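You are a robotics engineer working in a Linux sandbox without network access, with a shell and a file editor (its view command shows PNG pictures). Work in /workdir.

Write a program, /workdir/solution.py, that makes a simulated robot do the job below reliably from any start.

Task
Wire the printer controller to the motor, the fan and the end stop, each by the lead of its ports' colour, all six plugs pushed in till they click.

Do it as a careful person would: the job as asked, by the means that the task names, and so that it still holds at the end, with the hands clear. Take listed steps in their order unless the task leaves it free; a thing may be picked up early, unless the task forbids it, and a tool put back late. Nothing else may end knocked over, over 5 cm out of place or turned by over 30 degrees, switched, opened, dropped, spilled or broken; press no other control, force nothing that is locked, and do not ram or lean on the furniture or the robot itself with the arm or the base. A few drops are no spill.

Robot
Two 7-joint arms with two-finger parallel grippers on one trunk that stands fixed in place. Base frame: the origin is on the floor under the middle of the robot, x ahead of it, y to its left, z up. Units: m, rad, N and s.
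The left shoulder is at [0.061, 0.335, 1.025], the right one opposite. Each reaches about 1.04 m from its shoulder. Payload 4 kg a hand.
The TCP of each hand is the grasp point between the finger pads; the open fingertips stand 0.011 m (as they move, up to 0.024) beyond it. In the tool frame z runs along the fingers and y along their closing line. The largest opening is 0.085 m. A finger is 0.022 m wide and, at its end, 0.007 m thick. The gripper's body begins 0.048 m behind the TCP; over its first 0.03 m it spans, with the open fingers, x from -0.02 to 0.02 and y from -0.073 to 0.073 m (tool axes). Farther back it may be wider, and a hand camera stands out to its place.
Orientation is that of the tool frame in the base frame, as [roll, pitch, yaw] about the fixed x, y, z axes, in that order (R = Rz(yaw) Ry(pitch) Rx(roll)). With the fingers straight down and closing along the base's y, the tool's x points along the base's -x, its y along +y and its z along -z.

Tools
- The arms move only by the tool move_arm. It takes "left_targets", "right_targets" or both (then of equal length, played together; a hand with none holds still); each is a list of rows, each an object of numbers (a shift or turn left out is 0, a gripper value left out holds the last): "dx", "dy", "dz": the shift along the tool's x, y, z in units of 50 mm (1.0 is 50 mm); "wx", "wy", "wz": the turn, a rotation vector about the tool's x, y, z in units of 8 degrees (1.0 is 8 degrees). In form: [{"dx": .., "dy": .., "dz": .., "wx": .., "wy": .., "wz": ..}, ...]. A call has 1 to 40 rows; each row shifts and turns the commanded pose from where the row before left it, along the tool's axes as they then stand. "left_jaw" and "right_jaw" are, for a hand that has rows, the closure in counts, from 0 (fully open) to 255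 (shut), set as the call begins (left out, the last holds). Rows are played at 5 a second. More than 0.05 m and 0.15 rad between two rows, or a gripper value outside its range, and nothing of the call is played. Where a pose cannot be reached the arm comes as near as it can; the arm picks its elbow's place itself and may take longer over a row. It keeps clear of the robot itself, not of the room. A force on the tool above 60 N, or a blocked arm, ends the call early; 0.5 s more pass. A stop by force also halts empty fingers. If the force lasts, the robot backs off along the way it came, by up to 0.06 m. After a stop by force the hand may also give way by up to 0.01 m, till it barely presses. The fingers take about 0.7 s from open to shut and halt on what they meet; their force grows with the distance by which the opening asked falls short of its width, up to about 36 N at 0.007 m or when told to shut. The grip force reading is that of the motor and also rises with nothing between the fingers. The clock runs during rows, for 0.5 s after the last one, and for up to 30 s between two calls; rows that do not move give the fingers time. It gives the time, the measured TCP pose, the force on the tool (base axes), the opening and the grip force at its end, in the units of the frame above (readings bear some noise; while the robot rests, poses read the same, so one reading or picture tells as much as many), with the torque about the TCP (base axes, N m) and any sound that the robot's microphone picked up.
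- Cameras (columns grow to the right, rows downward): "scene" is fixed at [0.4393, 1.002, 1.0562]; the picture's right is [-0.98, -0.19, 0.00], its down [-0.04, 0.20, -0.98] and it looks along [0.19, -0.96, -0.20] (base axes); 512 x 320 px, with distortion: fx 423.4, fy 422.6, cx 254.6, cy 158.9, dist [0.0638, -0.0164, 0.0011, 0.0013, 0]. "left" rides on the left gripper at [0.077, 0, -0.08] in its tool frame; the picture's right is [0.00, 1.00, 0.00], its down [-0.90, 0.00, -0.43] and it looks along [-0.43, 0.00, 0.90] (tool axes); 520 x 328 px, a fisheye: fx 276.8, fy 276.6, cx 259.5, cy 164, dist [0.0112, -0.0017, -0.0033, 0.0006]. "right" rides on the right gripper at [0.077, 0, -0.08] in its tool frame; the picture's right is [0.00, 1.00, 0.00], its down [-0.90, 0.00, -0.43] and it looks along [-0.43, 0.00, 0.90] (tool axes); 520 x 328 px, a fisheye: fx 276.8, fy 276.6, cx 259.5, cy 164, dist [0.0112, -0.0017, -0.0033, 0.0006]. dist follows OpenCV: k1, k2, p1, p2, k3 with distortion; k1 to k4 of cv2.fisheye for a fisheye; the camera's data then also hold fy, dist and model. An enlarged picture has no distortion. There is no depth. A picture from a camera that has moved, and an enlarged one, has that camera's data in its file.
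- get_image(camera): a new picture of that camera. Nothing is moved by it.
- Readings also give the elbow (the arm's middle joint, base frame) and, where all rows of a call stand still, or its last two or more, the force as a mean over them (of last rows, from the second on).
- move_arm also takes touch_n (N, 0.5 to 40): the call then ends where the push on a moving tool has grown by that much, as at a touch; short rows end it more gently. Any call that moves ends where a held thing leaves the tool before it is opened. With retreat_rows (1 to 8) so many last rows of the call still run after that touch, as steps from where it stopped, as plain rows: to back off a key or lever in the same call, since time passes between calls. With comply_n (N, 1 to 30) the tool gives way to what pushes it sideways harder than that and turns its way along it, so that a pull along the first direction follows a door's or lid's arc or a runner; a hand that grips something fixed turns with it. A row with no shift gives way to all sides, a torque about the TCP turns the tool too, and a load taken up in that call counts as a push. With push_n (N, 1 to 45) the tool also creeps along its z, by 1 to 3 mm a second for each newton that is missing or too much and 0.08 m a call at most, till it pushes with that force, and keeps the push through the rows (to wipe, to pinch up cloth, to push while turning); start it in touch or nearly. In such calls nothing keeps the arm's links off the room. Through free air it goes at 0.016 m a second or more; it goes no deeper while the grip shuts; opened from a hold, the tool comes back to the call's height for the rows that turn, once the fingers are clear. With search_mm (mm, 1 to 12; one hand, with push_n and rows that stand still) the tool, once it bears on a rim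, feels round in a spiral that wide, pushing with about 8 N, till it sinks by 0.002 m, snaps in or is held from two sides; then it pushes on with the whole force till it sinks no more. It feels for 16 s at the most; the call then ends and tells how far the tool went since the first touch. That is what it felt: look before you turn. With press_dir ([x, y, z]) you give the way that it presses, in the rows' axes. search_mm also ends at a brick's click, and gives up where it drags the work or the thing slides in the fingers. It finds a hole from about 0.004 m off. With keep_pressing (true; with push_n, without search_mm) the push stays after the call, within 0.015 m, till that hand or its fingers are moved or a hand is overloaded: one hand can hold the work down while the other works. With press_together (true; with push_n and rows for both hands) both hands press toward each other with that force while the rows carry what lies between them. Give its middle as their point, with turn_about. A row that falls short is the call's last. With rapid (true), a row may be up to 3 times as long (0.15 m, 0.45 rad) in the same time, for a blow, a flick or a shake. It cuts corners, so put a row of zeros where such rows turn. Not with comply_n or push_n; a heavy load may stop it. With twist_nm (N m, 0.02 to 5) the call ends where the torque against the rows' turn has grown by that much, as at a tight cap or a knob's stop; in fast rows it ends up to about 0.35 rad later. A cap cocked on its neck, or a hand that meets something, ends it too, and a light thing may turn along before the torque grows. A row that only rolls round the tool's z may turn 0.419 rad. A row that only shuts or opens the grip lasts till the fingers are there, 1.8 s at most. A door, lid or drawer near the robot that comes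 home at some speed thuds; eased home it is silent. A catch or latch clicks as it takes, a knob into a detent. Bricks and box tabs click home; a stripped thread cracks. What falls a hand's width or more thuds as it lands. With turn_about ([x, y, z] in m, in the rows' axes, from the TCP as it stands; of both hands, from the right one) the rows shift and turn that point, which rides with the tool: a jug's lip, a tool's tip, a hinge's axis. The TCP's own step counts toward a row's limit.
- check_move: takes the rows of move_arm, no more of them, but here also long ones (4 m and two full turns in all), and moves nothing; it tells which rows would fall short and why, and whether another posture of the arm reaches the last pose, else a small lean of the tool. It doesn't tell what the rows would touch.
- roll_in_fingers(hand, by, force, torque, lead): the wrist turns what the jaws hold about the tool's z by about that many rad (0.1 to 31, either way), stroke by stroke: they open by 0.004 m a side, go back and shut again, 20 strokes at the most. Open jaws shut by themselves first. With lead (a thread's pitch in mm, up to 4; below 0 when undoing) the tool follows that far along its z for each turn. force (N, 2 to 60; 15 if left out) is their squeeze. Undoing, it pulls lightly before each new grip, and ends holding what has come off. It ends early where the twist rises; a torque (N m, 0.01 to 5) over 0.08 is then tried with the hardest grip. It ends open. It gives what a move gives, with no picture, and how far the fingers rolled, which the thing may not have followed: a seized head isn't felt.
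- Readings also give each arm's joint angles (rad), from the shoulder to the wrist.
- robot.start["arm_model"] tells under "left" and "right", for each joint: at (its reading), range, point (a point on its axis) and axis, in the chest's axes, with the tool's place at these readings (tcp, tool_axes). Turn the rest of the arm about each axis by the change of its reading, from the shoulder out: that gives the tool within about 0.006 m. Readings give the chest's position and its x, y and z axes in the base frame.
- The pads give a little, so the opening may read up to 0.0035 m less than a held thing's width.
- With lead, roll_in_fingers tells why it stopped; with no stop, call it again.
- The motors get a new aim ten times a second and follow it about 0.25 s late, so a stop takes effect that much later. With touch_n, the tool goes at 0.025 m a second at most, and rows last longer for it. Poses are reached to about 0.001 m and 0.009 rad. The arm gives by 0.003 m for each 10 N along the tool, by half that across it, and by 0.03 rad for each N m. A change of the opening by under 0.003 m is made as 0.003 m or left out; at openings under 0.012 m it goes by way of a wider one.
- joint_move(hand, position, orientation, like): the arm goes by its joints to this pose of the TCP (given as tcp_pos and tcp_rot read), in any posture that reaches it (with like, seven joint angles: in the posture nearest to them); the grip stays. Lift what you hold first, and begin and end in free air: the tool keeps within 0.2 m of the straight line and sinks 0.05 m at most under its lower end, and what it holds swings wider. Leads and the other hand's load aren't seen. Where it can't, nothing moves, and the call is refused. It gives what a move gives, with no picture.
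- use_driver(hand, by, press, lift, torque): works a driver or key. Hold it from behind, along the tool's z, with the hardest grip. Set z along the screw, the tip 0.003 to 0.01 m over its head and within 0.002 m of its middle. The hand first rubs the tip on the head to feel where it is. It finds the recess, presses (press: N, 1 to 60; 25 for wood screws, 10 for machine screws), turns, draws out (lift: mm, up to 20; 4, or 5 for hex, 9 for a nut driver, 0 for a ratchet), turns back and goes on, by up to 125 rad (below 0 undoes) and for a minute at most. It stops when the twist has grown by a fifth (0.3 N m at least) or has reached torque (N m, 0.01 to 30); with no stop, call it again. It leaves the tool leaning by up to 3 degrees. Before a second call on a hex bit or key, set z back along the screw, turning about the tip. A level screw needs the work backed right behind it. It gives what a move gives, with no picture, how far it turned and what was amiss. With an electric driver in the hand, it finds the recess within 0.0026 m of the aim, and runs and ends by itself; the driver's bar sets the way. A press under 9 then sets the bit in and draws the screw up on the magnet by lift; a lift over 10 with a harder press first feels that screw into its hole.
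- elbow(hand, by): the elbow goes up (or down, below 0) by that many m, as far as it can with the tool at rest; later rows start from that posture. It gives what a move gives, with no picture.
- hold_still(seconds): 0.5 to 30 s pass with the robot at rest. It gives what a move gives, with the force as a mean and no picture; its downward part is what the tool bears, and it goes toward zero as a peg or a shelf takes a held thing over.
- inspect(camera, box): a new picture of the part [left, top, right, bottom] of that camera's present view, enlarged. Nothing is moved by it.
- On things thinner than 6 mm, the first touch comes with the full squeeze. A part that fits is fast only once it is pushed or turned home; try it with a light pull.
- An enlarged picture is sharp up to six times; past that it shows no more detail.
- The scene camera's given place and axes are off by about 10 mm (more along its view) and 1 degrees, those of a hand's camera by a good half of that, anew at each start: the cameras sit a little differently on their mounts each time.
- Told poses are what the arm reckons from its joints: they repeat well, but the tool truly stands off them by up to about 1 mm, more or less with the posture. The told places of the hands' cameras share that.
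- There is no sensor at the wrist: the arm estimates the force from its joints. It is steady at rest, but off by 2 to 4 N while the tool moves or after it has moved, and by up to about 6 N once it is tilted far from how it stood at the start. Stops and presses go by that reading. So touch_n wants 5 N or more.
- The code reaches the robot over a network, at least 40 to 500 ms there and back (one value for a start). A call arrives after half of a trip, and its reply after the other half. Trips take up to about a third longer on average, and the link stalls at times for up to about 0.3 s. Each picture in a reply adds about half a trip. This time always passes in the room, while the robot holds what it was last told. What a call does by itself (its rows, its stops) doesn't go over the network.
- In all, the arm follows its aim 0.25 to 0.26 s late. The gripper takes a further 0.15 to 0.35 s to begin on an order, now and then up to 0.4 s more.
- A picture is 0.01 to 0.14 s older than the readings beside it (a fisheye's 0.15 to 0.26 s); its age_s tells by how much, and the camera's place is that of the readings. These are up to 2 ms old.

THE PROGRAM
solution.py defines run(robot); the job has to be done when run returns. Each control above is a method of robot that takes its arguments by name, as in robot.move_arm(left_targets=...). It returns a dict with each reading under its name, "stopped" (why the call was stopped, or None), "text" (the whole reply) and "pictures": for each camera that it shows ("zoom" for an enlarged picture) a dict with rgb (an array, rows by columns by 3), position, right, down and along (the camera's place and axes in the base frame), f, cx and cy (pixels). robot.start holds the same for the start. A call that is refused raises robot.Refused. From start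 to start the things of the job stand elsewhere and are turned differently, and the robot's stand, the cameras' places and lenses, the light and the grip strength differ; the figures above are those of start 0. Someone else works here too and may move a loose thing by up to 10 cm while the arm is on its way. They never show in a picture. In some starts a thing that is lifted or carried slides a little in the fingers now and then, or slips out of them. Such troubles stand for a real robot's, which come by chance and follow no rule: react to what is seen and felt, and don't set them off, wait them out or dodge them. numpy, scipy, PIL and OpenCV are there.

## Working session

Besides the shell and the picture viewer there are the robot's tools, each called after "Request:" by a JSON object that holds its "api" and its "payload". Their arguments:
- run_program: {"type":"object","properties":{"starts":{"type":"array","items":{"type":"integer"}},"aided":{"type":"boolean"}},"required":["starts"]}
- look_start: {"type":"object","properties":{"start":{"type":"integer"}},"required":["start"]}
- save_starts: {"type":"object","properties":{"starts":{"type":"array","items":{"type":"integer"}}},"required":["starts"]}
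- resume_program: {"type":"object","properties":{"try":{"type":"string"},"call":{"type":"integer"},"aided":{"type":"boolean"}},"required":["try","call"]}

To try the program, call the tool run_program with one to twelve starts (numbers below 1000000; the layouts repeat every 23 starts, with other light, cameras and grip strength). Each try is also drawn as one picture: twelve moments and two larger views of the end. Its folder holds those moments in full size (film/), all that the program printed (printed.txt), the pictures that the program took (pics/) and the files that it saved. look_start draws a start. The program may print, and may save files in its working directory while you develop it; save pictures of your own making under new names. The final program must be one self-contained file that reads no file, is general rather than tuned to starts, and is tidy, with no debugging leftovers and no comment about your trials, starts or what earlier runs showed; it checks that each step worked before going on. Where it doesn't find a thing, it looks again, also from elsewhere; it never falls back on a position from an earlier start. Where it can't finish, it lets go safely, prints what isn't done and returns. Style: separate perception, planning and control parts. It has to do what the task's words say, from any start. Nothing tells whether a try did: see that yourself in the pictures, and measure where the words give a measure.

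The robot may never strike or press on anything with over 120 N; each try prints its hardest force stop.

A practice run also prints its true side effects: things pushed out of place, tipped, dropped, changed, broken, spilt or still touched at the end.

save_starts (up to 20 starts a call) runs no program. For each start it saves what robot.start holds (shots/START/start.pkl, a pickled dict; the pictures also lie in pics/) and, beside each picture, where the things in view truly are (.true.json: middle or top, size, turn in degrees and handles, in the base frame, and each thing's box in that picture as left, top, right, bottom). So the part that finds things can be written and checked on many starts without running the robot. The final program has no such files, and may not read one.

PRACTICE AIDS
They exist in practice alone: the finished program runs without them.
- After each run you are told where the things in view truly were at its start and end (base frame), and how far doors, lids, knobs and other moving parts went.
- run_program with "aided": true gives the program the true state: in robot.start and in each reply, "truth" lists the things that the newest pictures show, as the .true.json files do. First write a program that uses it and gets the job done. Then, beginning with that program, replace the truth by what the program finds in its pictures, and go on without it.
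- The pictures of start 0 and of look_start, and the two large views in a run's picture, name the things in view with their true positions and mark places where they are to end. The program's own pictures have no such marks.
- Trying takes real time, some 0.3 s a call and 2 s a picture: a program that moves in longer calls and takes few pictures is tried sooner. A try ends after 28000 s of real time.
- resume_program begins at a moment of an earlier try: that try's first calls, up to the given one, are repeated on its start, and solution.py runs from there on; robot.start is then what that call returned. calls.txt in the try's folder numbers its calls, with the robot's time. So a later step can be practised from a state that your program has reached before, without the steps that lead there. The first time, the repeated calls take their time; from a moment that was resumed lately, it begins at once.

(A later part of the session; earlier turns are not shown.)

```bash
cd /workdir && wc -l src/*.py && cat src/a_head.py && cat src/b_perception.py
```

```text
  188 src/a_head.py
  521 src/b_perception.py
  405 src/c_planning.py
  513 src/d_control.py
 1627 total
"""Wires a printer controller to its motor, its fan and its end stop.

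The left hand does the work. Its camera finds the row of boxes, calibrates
itself on the coloured port patches and locates each plug, first on the bench
and again between the fingers. Each plug is pushed in until it is heard to
click. A port that is too far off for an upright hand gets its plug by way of
the controller's port of the same colour, which holds the plug while the hand
takes it again at a slant.

Frames: a plug's origin is the middle of its body's front face, with x along
the nose and z up. A port's frame is that of a plug seated in it.
"""
import itertools
import re
from dataclasses import dataclass
from functools import cached_property, lru_cache

import cv2
import numpy as np
from scipy.ndimage import gaussian_filter1d, map_coordinates
from scipy.optimize import least_squares
from scipy.spatial.transform import Rotation

MM = 0.001
DEG = np.pi / 180
UP = np.array([0.0, 0.0, 1.0])

# The leads.
COLOURS = ("blue", "red", "yellow")
PLUG_WIDTH = {"blue": 18.2 * MM, "red": 13 * MM, "yellow": 15.6 * MM}
PLUG_LENGTH, PLUG_HEIGHT, PLUG_ROUNDING = 22 * MM, 11 * MM, 0.65 * MM
RIM_GLOSS = 0.15 * MM  # the colour ends this far inside a body's outline
NOSE_LENGTH, NOSE_INSET = 6.35 * MM, 3 * MM
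BOOT_RADIUS, CABLE_WIDTH = 3.3 * MM, 4 * MM
SLACK_SPAN = 0.28  # over this distance a lead still has its slack

# The boxes. A block is (from, to) along the x, y and z of a box's middle port.
DEVICE = {"blue": "motor", "red": "fan", "yellow": "end stop"}
PATCH_SIZE = (32.1 * MM, 22.1 * MM)
PORT_PITCH, PORT_HEIGHT = 50 * MM, 33.9 * MM
BLOCKS = {
    "controller": [((0, -78, -35), (70, 78, 28))],
    "motor": [((0, -27, -35), (52, 27, 27)), ((3, -22, 27), (49, 22, 68)), ((17, -9, 68), (35, 9, 90))],
    "fan": [((0, -27, -35), (46, 27, 27)), ((12, -27, 27), (32, 27, 80))],
    "end stop": [((0, -25, -35), (46, 25, 29)), ((8, -17, 29), (36, 17, 48))],
}
TYPICAL_BENCH = 0.74  # only to aim the first look; the height is then measured
BACK_ROOM = 0.2  # a wall may stand behind the boxes: the arm goes no farther than this behind their fronts

# The left arm.
SHOULDER = np.array([0.06, 0.33, 1.025])
WRIST_BEHIND_TCP, TIPS_BEYOND_TCP = 0.3095, 24 * MM
UPPER_ARM, FOREARM = 0.421, 0.314
SWIVEL = 68 * DEG  # of the elbow, from straight up toward the robot's middle
MOST_BEND = 1.92  # of the wrist
LEAST_REACH, EASY_REACH, FULL_REACH = 0.33, 0.715, 0.728  # from the shoulder to the wrist
FULL_OPENING, FINGER_WIDTH, FINGER_THICKNESS = 85.2 * MM, 22 * MM, 7.5 * MM


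# ---------------------------------------------------------------- geometry

class Pose:
    """A position p with axes R."""

    def __init__(self, p=(0, 0, 0), R=None):
        self.p = np.array(p, float)
        self.R = np.eye(3) if R is None else np.array(R, float)

    @classmethod
    def from_vector(cls, vector):
        return cls(vector[:3], turn(vector[3:6]))

    def vector(self):
        return np.r_[self.p, Rotation.from_matrix(self.R).as_rotvec()]

    def __matmul__(self, other):
        return Pose(self(other.p), self.R @ other.R)

    def __call__(self, points):
        return np.asarray(points) @ self.R.T + self.p

    def inverse(self):
        return Pose(-self.p @ self.R, self.R.T)

    def moved(self, shift):
        return Pose(self.p + shift, self.R)

    @property
    def heading(self):
        return np.arctan2(self.R[1, 0], self.R[0, 0])


def turn(rotation_vector):
    return Rotation.from_rotvec(rotation_vector).as_matrix()


def level(point, heading):
    return Pose(point, turn(heading * UP))


def unit(vectors):
    return vectors / np.maximum(np.linalg.norm(vectors, axis=-1, keepdims=True), 1e-12)


def wrapped(angle, middle=0.0):
    return (angle - middle + np.pi) % (2 * np.pi) - np.pi + middle


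def grid(*axes):
    """All combinations of the values along each axis, one to a row."""
    return np.stack(np.meshgrid(*axes, indexing="ij"), -1).reshape(-1, len(axes)).astype(float)


def corners(low, high):
    return grid(*zip(low, high))


def body_box(colour):
    half = PLUG_WIDTH[colour] / 2
    return np.array([-PLUG_LENGTH, -half, -PLUG_HEIGHT / 2]), np.array([0, half, PLUG_HEIGHT / 2])


def nose_box(colour):
    high = np.array([NOSE_LENGTH, PLUG_WIDTH[colour] / 2 - NOSE_INSET, PLUG_HEIGHT / 2 - NOSE_INSET])
    return high * [0, -1, -1], high


def tail_box(length):
    return (np.array([-PLUG_LENGTH - length, -BOOT_RADIUS, -BOOT_RADIUS]),
            np.array([-PLUG_LENGTH, BOOT_RADIUS, BOOT_RADIUS]))


@dataclass(eq=False)
class Port:
    box: str
    colour: str
    pose: Pose
    filled: bool = False

    def __str__(self):
        return f"the {self.box}'s {self.colour} port"


@dataclass(eq=False)
class Plug:
    colour: str
    pose: Pose
    score: float = 0.0
    views: tuple = ()  # the pictures in which it was found

    @property
    def middle(self):
        return self.pose([-PLUG_LENGTH / 2, 0, 0])


class Row:
    """The four boxes with their six ports, from the pose of each box's middle port."""

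    def __init__(self, boxes):
        self.boxes = boxes
        self.ports = [Port("controller", colour, boxes["controller"] @ Pose([0, (1 - k) * PORT_PITCH, 0]))
                      for k, colour in enumerate(COLOURS)]
        self.ports += [Port(DEVICE[colour], colour, boxes[DEVICE[colour]]) for colour in COLOURS]
        self.bench = np.mean([pose.p[2] for pose in boxes.values()]) - PORT_HEIGHT
        self.heading = boxes["controller"].heading
        ends = [port.pose.p for port in self.ports[3:] if port.colour != "red"]
        self.frame = level([*np.mean(ends, 0)[:2], self.bench], self.heading)

    def ports_of(self, colour):
        """The controller's port and the device's port of a colour."""
        return [port for port in self.ports if port.colour == colour]

    def blocks(self, without=None):
        """The boxes and the seated plugs, each as a pose with a low and a high corner."""
        blocks = [(pose, np.array(low) * MM, np.array(high) * MM)
                  for box, pose in self.boxes.items() for low, high in BLOCKS[box]]
        return blocks + [(port.pose, *box) for port in self.ports if port.filled and port is not without
                         for box in (body_box(port.colour), tail_box(25 * MM))]

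    def clearance(self, points, without=None):
        """The least distance from any of the points to a block."""
        gaps = []
        for pose, low, high in self.blocks(without):
            local = pose.inverse()(points)
            gaps.append(np.linalg.norm(local - np.clip(local, low, high), axis=-1).min())
        return min(gaps)


# -------------------------------------------------------------- perception

class View:
    """A picture with its camera. mount corrects the camera's told place."""

    def __init__(self, picture, mount=Pose()):
        axes = np.array([picture["right"], picture["down"], picture["along"]]).T
        self.told = Pose(picture["position"], Rotation.from_matrix(axes).as_matrix())
        self.pose = self.told @ mount
        self.rgb = picture["rgb"].astype(np.float32)
        self.focal = np.array([picture["f"], picture.get("fy", picture["f"])])
        self.centre = np.array([picture["cx"], picture["cy"]])
        self.fisheye = np.array(picture["dist"]) if picture.get("model") == "fisheye" else None
        self.size = np.array(self.rgb.shape[1::-1])

    def _lens(self, angle):
        return angle * (1 + angle ** 2 * np.polyval(self.fisheye[::-1], angle ** 2))

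    def project(self, points, pose=None):
        local = (pose or self.pose).inverse()(points)
        across, depth = local[..., :2], local[..., 2:]
        if self.fisheye is None:
            flat = across / np.maximum(depth, 1e-3)
        else:
            angle = np.arctan2(np.linalg.norm(across, axis=-1, keepdims=True), depth)
            flat = unit(across) * self._lens(np.minimum(angle, 1.3))
        return flat * self.focal + self.centre

    def on_plane(self, pixels, height):
        """Where the rays through the pixels meet a level plane."""
        flat = (np.asarray(pixels, float) - self.centre) / self.focal
        if self.fisheye is not None:
            angles = np.linspace(0, 1.3, 200)
            radius = np.linalg.norm(flat, axis=-1, keepdims=True)
            flat = unit(flat) * np.tan(np.interp(radius, self._lens(angles), angles))
        rays = np.concatenate([flat, np.ones_like(flat[..., :1])], -1) @ self.pose.R.T
        return self.pose.p + rays * (height - self.pose.p[2]) / np.minimum(rays[..., 2:], -1e-3)

    def scale(self, point):
        """Pixels to the metre at a point."""
        return self.focal[0] / np.linalg.norm(point - self.pose.p)

    def shows(self, points):
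        pixels = self.project(points)
        return np.all((pixels >= 0) & (pixels <= self.size - 1), -1)

    def at(self, layer, points):
        return sample(layer, self.project(points))

    def silhouette(self, points, grow=0.0):
        """The mask of the points' convex hull, grown by so many metres."""
        mask = np.zeros(self.rgb.shape[:2], np.uint8)
        hull = cv2.convexHull(np.clip(self.project(points), -3000, 3000).round().astype(np.int32))
        cv2.fillConvexPoly(mask, hull, 1)
        rim = int(round(2 * grow * self.scale(np.mean(points, 0))))
        if rim:
            cv2.polylines(mask, [hull], True, 1, min(rim, 200))
        return mask > 0

    @cached_property
    def smooth(self):
        return cv2.GaussianBlur(self.rgb, (0, 0), 0.7)

    @cached_property
    def brightness(self):
        return self.smooth.mean(-1)

    @cached_property
    def tint(self):
        """For each colour, its surplus over the others. It mixes linearly across an edge."""
        r, g, b = np.moveaxis(self.smooth, -1, 0)
        return {"blue": b - r, "red": r - g, "yellow": g - b}

    @cached_property
    def strength(self):
        """For each colour, how surely a pixel has it, from 0 to 1, whatever the shade."""
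        r, g, b = np.moveaxis(self.smooth + 4, -1, 0)

        def ramp(value, low, high):
            return np.clip((value - low) / (high - low), 0, 1)

        lit = ramp(self.smooth.max(-1), 25, 45)
        return {
            "blue": lit * ramp(1 - r / b, 0.15, 0.45) * ramp(1 - g / b, 0.05, 0.2) * ramp(g / r, 0.9, 1.05),
            "red": lit * ramp(1 - np.maximum(g, b) / r, 0.25, 0.55) * ramp(1 - (g - b) / r, 0.72, 0.82),
            "yellow": lit * ramp(1 - b / g, 0.35, 0.6) * ramp(g / r, 0.55, 0.68) * ramp(r / g, 0.95, 1.05),
            "teal": lit * ramp(1 - r / g, 0.2, 0.45) * ramp(g / b, 0.8, 0.92) * ramp(b / g, 0.7, 0.82),
        }

    @cached_property
    def leads(self):
        return np.max([self.strength[colour] for colour in COLOURS], 0)


def sample(layer, pixels):
    return map_coordinates(np.asarray(layer, np.float32), [pixels[..., 1], pixels[..., 0]], order=1, mode="nearest")


def outlines(mask):
    return cv2.findContours(mask.astype(np.uint8), cv2.RETR_EXTERNAL, cv2.CHAIN_APPROX_NONE)[0]


def find_edges(layer, pixels, normals, reach, gate=None):
    """Where the layer falls off along each outward normal, and by how much a pixel.

    With a gate, only edges count that have the gate high inside and low outside.
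    """
    steps = np.arange(-reach - 4, reach + 4.25, 0.5)
    line = pixels[:, None] + steps[:, None] * normals[:, None]
    fall = np.maximum(-2 * gaussian_filter1d(sample(layer, line), 1.5, axis=1, order=1), 0)
    merit = fall * (abs(steps) <= reach) / (1 + (steps / reach) ** 2)
    if gate is not None:
        step = 3 * normals[:, None]
        merit *= np.maximum(sample(gate, line - step) - sample(gate, line + step), 0)
    best = merit.argmax(1)
    each = np.arange(len(best))
    peak = np.maximum(fall - 0.4 * fall[each, best, None], 0) * (abs(steps - steps[best, None]) <= 2.5)
    offset = peak @ steps / np.maximum(peak.sum(1), 1e-9)
    return pixels + offset[:, None] * normals, merit[each, best]


# The row of boxes.

def find_controller(view):
    """A rough pose of the controller's middle port, from its teal lid and the side where the leads lie."""
    top = TYPICAL_BENCH + PORT_HEIGHT + BLOCKS["controller"][0][1][2] * MM
    mask = cv2.morphologyEx((view.strength["teal"] > 0.5).astype(np.uint8), cv2.MORPH_CLOSE, np.ones((5, 5)))
    leads = view.on_plane(np.argwhere(view.leads > 0.6)[:, ::-1], TYPICAL_BENCH)
    for outline in sorted(outlines(mask), key=cv2.contourArea, reverse=True)[:3]:
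        lid = cv2.convexHull(view.on_plane(outline[:, 0], top)[:, :2].astype(np.float32))
        middle, sides, angle = cv2.minAreaRect(lid)
        long, short = max(sides), min(sides)
        if not (0.115 < long < 0.19 and 0.045 < short < 0.09 and cv2.contourArea(lid) > 0.7 * long * short):
            continue
        pose = level([*middle, TYPICAL_BENCH + PORT_HEIGHT], angle * DEG + (sides[0] > sides[1]) * np.pi / 2)
        local = pose.inverse()(leads)
        sides_of_leads = local[(abs(local[:, 1]) < 0.3) & (abs(abs(local[:, 0]) - 0.17) < 0.12), 0]
        if len(sides_of_leads) > 50:
            facing = pose.heading + np.pi * (np.mean(sides_of_leads > 0) > 0.5)
            return level(pose.p, facing) @ Pose([-short / 2, 0, 0])
    return None


def slotted_blobs(view, colour):
    """The middles of the colour's blobs that have a dark slot in them."""
    middles = []
    for outline in outlines(view.strength[colour] > 0.5):
        hull = cv2.convexHull(outline)
        moments = cv2.moments(hull)
        if moments["m00"] < 40 or cv2.contourArea(outline) < 0.6 * moments["m00"]:
            continue
        middle = np.array([moments["m10"], moments["m01"]]) / moments["m00"]
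        ring = middle + 0.75 * (hull[:, 0] - middle)
        value = view.smooth.max(-1)
        if sample(value, middle[None])[0] < 0.8 * np.median(sample(value, ring)):
            middles.append(middle)
    return middles


def find_row(view, guess):
    """The row from a picture of its front. guess is the rough pose of the controller's middle port."""
    blobs = {colour: slotted_blobs(view, colour) for colour in COLOURS}
    ports = np.outer([1, 0, -1], [0, PORT_PITCH, 0])
    fits = []
    for triple in itertools.product(*blobs.values()):
        seen = view.on_plane(np.array(triple), guess.p[2])
        if np.linalg.norm(seen - guess(ports), axis=1).max() < 0.09:
            fit = least_squares(lambda x: (view.project(level(x[:3], x[3])(ports)) - triple).ravel(),
                                [*seen[1], guess.heading])
            if fit.cost < 3 and abs(fit.x[2] - guess.p[2]) < 0.08:
                fits.append(fit)
    if not fits:
        return None
    x = min(fits, key=lambda fit: fit.cost).x
    boxes = {"controller": level(x[:3], x[3])}
    for colour in COLOURS:
        points = view.on_plane(np.array(blobs[colour]), x[2])
        local = boxes["controller"].inverse()(points)
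< truncated lines 373-422 >
... k, name in enumerate(names)}
        return Pose.from_vector(x[:6]), Row(boxes)

    def misfits(x):
        mount, fitted = unpack(x)
        return np.array([
            (view.project(patch_corners(fitted.ports[row.ports.index(port)].pose), view.told @ mount) - pixels)
            / view.scale(port.pose.p) for view, port, pixels in sightings])

    start = np.r_[np.zeros(6), np.ravel([[*pose.p, pose.heading] for pose in row.boxes.values()])]
    leeway = np.r_[[6 * MM] * 3, [0.7 * DEG] * 3, [0.05] * (4 * len(names))]

    def residuals(x):
        return np.r_[misfits(x).ravel() / (0.1 * MM), (x - start) / leeway]

    x = least_squares(residuals, start, x_scale=leeway).x
    x = least_squares(residuals, x, x_scale=leeway, loss="cauchy").x
    return *unpack(x), np.sqrt((misfits(x) ** 2).mean((1, 2)))


# The plugs.

def hidden_by_row(view, row):
    """The mask of the boxes and of the plugs that are seated in them."""
    return np.any([view.silhouette(pose(corners(low, high))) for pose, low, high in row.blocks()], 0)


def match_plug(view, colour, middle, hidden):
    """The level pose near middle (a body's centre) that looks most like a plug, with a score of up to 1."""
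    half = PLUG_WIDTH[colour] / 2
    parts = [
        grid(np.array([-19, -15, -11, -7, -3]) * MM, [2.5 * MM - half, 0, half - 2.5 * MM], [0]),
        grid(np.array([-25, -28, -31, -34, -38]) * MM, [0], [0]),
        np.vstack([grid(np.array([-18, -11, -4]) * MM, [-half - 4.5 * MM, half + 4.5 * MM], [0]),
                   grid([-28 * MM], [-7 * MM, 7 * MM], [0]), grid([6 * MM, 9 * MM], [-3 * MM, 3 * MM], [0])]),
        grid([4.5 * MM, 5.5 * MM], [-1.5 * MM, 1.5 * MM], [2.5 * MM]),
        grid([5 * MM], [-half - 2 * MM, half + 2 * MM], [0]),
    ]
    shifts = middle + grid(*[np.arange(-4.5, 5, 1.5) * MM] * 2, [0])
    turns = turn(np.outer(np.arange(0, 360, 5) * DEG, UP))

    def read(layer, part):
        offsets = np.einsum("hij,pj->hpi", turns, part + [PLUG_LENGTH / 2, 0, 0])
        return view.at(layer, shifts[:, None, None] + offsets).mean(-1)

    own = view.strength[colour] * ~hidden
    covered = np.maximum(own, 0.6 * view.leads * ~hidden)
    body, tail, outside = read(covered, parts[0]), read(covered, parts[1]), read(own, parts[2])
    nose = np.clip(read(view.brightness, parts[3]) / (read(view.brightness, parts[4]) + 1) - 1, 0, 0.3) / 0.3
    score = 0.45 * body + 0.3 * tail + 0.25 * nose * (1 - read(view.leads, parts[3])) - 0.45 * outside
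    i, k = np.unravel_index(score.argmax(), score.shape)
    return Plug(colour, Pose(shifts[i], turns[k]) @ Pose([PLUG_LENGTH / 2, 0, 0]), score[i, k], (view,))


def bench_points(row, height):
    """A millimetre grid over the bench in front of the row."""
    xs, ys = np.arange(-400, 120) * MM, np.arange(-500, 500) * MM
    return row.frame(grid(xs, ys, [height])).reshape(len(xs), len(ys), 3)


def from_above(view, layers, points):
    pixels = view.project(points).astype(np.float32)
    return [cv2.remap(layer, pixels, None, cv2.INTER_LINEAR) for layer in layers]


def find_plugs(view, row, colour):
    """A lead's loose plugs on the bench: its thick places that have a nose and a tail."""
    hidden = hidden_by_row(view, row)
    points = bench_points(row, PLUG_HEIGHT / 2)
    own, every = from_above(view, [view.strength[colour] * ~hidden, view.leads * ~hidden], points)
    solid = cv2.morphologyEx((every > 0.5).astype(np.uint8), cv2.MORPH_CLOSE, np.ones((3, 3)))
    _, labels, extents, _ = cv2.connectedComponentsWithStats(solid)
    on_a_lead = np.hypot(extents[:, cv2.CC_STAT_WIDTH], extents[:, cv2.CC_STAT_HEIGHT])[labels] > 48
    share = cv2.GaussianBlur(own, (0, 0), 5) * on_a_lead * (cv2.distanceTransform(solid, cv2.DIST_L2, 5) >= 4.5)
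    plugs = []
    for _ in range(6):
        i, k = np.unravel_index(share.argmax(), share.shape)
        if share[i, k] < 0.4:
            break
        cv2.circle(share, (int(k), int(i)), 13, 0, -1)
        plugs.append(match_plug(view, colour, points[i, k], hidden))
    return [plug for plug in plugs if plug.score > 0.55 and not is_a_boot(plug, view, row)]


def is_a_boot(plug, view, row):
    """Whether what was taken for a loose plug is the boot of a seated one."""
    return any(sample(view.silhouette(port.pose(corners(*tail_box(15 * MM))), 3 * MM), view.project([plug.middle]))
               for port in row.ports_of(plug.colour) if port.filled)


def find_cable(view, row, colour):
    """Level poses along the straight stretches of a lead's cable, each with x along the cable."""
    points = bench_points(row, CABLE_WIDTH / 2)
    own, = from_above(view, [view.strength[colour] * ~hidden_by_row(view, row)], points)
    cells = points[own > 0.5]
    poses = []
    for cell in cells[::7]:
        near = cells[np.linalg.norm(cells - cell, axis=1) < 11 * MM]
        middle = near.mean(0)
        if len(near) < 30 or any(np.linalg.norm(middle - pose.p) < 10 * MM for pose in poses):
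            continue
        _, spread, axes = np.linalg.svd(near - middle, full_matrices=False)
        along, across = spread[:2] / np.sqrt(len(near))
        if along > 5.5 * MM and across < 2 * MM:
            poses.append(level(middle, np.arctan2(axes[0, 1], axes[0, 0])))
    return poses


def other_leads(view, row, plug):
    """Where the picture shows any lead but the plug and the first stretch of its cable."""
    own = view.silhouette(plug.pose(corners(*body_box(plug.colour))), 2 * MM)
    own |= view.silhouette(plug.pose(corners([-70 * MM, -9 * MM, -4 * MM], [-PLUG_LENGTH, 9 * MM, 2 * MM])))
    layers = [view.strength[colour] * ~(own & (colour == plug.colour)) for colour in COLOURS]
    return np.max(layers, 0) * ~hidden_by_row(view, row)


class Surroundings:
    """The space that leads take up around a plug, carved out of the views."""

    def __init__(self, views, row, plug):
        self.views = views
        self.others = [other_leads(view, row, plug) for view in views]

    def covered(self, points):
        """How surely any view shows another lead at each point."""
        return np.max([view.at(others, points) * view.shows(points) for view, others in zip(self.views, self.others)], 0)

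    def occupied(self, points):
        """Whether each point has a lead's colour in all views that show it, and not the plug's own in all."""
        shown = np.array([view.shows(points) for view in self.views])
        coloured = np.array([view.at(view.leads, points) > 0.5 for view in self.views])
        return (coloured | ~shown).all(0) & (self.covered(points) > 0.5)


def distinct(plugs):
    """The best of each group of sightings of one plug, best first."""
    kept = []
    for plug in sorted(plugs, key=lambda plug: -plug.score):
        if all(np.linalg.norm(plug.middle - other.middle) > 14 * MM for other in kept):
            kept.append(plug)
    return kept


def box_outline(view, pose, low, high, rounding):
    """Points on the outline of a rounded box as the view sees it, their outward normals and their edges' numbers."""
    eye = pose.inverse()(view.pose.p)
    low, high = low + rounding, high - rounding
    points, normals, edges = [], [], []
    for axis in range(3):
        across = [k for k in range(3) if k != axis]
        for number, sides in enumerate(itertools.product((-1, 1), repeat=2)):
            outward = np.zeros(3)
            outward[across] = sides
            corner = np.where(outward > 0, high, low)
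            facing = ((eye - corner) * outward)[across] > 0
            if facing[0] == facing[1]:
                continue
            count = max(int((high - low)[axis] / (0.5 * MM)), 3)
            line = np.tile(corner, (count, 1))
            line[:, axis] = np.linspace(low[axis] + 0.4 * MM, high[axis] - 0.4 * MM, count)
            normal = unit(np.cross(np.eye(3)[axis], corner - eye))
            normal *= np.sign(normal @ outward)
            points.append(line + rounding * normal)
            normals.append(np.tile(normal, (count, 1)))
            edges.append(np.full(count, 4 * axis + number))
    return np.vstack(points), np.vstack(normals), np.concatenate(edges)


def plug_edges(view, colour, pose, reach, usable=None):
    """Pairs the outline of a plug at pose with edges in the picture, up to reach metres off.

    usable tells of points in space whether an edge may be sought there.
    Returns the model's points, the pixels found, their normals, and which of them were clear edges.
    """
    body, nose = body_box(colour) + np.array([[RIM_GLOSS], [-RIM_GLOSS]]), nose_box(colour)
    tail = view.silhouette(pose(corners(*tail_box(25 * MM))), 1 * MM)
    body_mask = view.silhouette(pose(corners(*body)), 0.3 * MM)
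    found = []
    for box, rounding, excluded, layer, gate in (
            (body, PLUG_ROUNDING, tail, view.tint[colour], view.strength[colour]),
            (nose, 0.0, body_mask, view.brightness * (1 - 0.7 * view.leads), None)):
        points, normals, edges = box_outline(view, pose, *box, rounding)
        pixels = view.project(pose(points))
        on_rib = (edges < 4) & (abs(points[:, 0] + 15 * MM) < 4.2 * MM)
        use = (sample(excluded, pixels) < 0.5) & ~on_rib & view.shows(pose(points))
        if usable:
            use &= usable(pose(points))
        points, pixels = points[use], pixels[use]
        normals = unit(view.project(pose(points + 0.1 * MM * normals[use])) - pixels)
        edge, merit = find_edges(layer, pixels, normals, max(reach * view.scale(pose.p), 2.0), gate)
        found.append((points, edge, normals, merit > 3))
    return [np.concatenate(part) for part in zip(*found)]


def fit_plug(views, colour, guess, leeway, reach=3 * MM, usable=None):
    """The plug whose outline fits the pictures; its score is the share of the outline that was matched.

    leeway tells how far it may be from guess: along and about its own x, y and z.
    The pictures after the first may each be shifted a little.
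    """
    leeway = np.r_[np.array(leeway) * np.repeat([MM, DEG], 3), [0.4 * MM] * (2 * len(views) - 2)]
    x = np.zeros(len(leeway))
    for reach in (reach, reach / 2, 1 * MM, 0.6 * MM, 0.5 * MM):
        edges = [plug_edges(view, colour, guess @ Pose.from_vector(x), reach, usable) for view in views]
        clear = np.concatenate([found[3] for found in edges])
        if clear.sum() < 12:
            return Plug(colour, guess, 0.0, views)

        def misfit(x):
            pose, shifts = guess @ Pose.from_vector(x), np.r_[0, 0, x[6:]].reshape(-1, 2)
            return np.concatenate([(((view.project(pose(points)) - edge) / view.scale(guess.p) + shift) * normals).sum(1)
                                   for view, shift, (points, edge, normals, _) in zip(views, shifts, edges)])[clear]

        def residuals(x):
            soft = misfit(x) / (0.3 * reach)
            return np.r_[np.sign(soft) * np.sqrt(np.log1p(soft ** 2) * 25 * len(views) / len(soft)), x / leeway]

        x = least_squares(residuals, x, x_scale=leeway, max_nfev=15).x
    return Plug(colour, guess @ Pose.from_vector(x), np.sum(abs(misfit(x)) < 0.25 * MM) / len(clear), views)


def raised_guess(views, plug):
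    """The height and pitch, along the first view's line of sight, at which all views agree best with a plug."""
    sight = views[0].pose.p - plug.middle
    inside = grid(np.array([-20, -14, -8, -2]) * MM, [-3 * MM, 3 * MM], [-3 * MM, 3 * MM])
    inside = np.vstack([inside, grid(np.arange(-36, -22, 2) * MM, [0], [0])])
    poses = [Pose(plug.middle + rise * sight / sight[2], plug.pose.R @ turn([0, pitch, 0])) @ Pose([along, 0, 0])
             for rise, pitch, along in grid(np.arange(0, 45, 2.5) * MM, np.arange(-20, 61, 10) * DEG,
                                            PLUG_LENGTH / 2 + np.array([-3, 0, 3]) * MM)]
    points = np.array([pose(inside) for pose in poses])
    agreement = sum(view.at(cv2.GaussianBlur(view.strength[plug.colour], (0, 0), 1.5 * MM * view.scale(plug.middle)),
                            points).mean(1) for view in views)
    return poses[agreement.argmax()]


def locate_loose(views, row, guess):
    """The loose plug near guess, or None. The first view is from above; the others tell if it is raised or tilted."""
    rough = find_plugs(views[0], row, guess.colour)
    if not rough:
        return None
    rough = min(rough, key=lambda plug: np.linalg.norm(plug.middle - guess.middle))
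    flat = fit_plug(views[:1], rough.colour, rough.pose, (3, 3, 0.02, 0.02, 0.02, 8))
    if flat.score < 0.9:
        raised = raised_guess(views, rough)
        starts = [flat.pose] + [raised @ Pose(R=turn([roll, 0, 0])) for roll in np.arange(-60, 91, 30) * DEG]
        free = max((fit_plug(views, rough.colour, start, (4, 3, 3, 20, 15, 10)) for start in starts),
                   key=lambda plug: plug.score)
        if np.abs((flat.pose.inverse() @ free.pose).vector()[2:5] / [1.2 * MM, 4 * DEG, 4 * DEG]).max() > 1:
            return Plug(free.colour, right_way_up(free.pose), free.score, views) if free.score > 0.4 else None
    return Plug(flat.colour, flat.pose, flat.score, views) if flat.score > 0.4 else None


def right_way_up(pose):
    """A plug is the same either way up; this is the pose with its z upward."""
    return pose if pose.R[2, 2] > 0 else Pose(pose.p, pose.R * [1, -1, -1])


def locate_in_hand(view, hand, opening, colour, held, leeway):
    """The plug between the pads, in the hand's frame, by those of its edges that stand free of them."""
    def free_of_pads(points):
        across = hand.inverse()(points)[:, 1]
        return abs(across - (across.min() + across.max()) / 2) < opening / 2 - 1 * MM

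    def fit(guess):
        return fit_plug([view], colour, hand @ guess, leeway, 4 * MM, free_of_pads)

    plug = fit(held)
    if plug.score < 0.8 and leeway[4] > 1:
        slides = grid(np.array([-6, 0, 6]) * MM, [0], [0], [0], np.array([-15, 0, 15]) * DEG, [0])
        plug = max((fit(held @ Pose.from_vector(slide)) for slide in slides), key=lambda plug: plug.score)
    return Plug(colour, hand.inverse() @ plug.pose, plug.score)


def locate_released(view, plug):
    """A plug that has been released between the fingers, where its cable may have pushed it along, or None."""
    fits = [fit_plug([view], plug.colour, plug.pose @ Pose([along, 0, 0]), (4, 2, 0.5, 0.3, 2, 6), 4 * MM)
            for along in np.arange(-18, 19, 6) * MM]
    best = max(fits, key=lambda fit: fit.score)
    return best if best.score > 0.4 else None


def locate_in_port(view, port):
    """The plug that is in the port, wholly or in part, or None."""
    fits = [fit_plug([view], port.colour, port.pose @ Pose([-out, 0, 0]), (3, 1, 0.3, 1, 2, 5), 2.5 * MM,
                     usable=lambda points: port.pose.inverse()(points)[:, 0] < -7 * MM)
            for out in (0, 4 * MM)]
    plug = max(fits, key=lambda plug: plug.score)
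    return plug if plug.score > 0.5 else None


def is_home(plug, port):
    return plug is not None and port.pose.inverse()(plug.pose.p)[0] > -2 * MM
```

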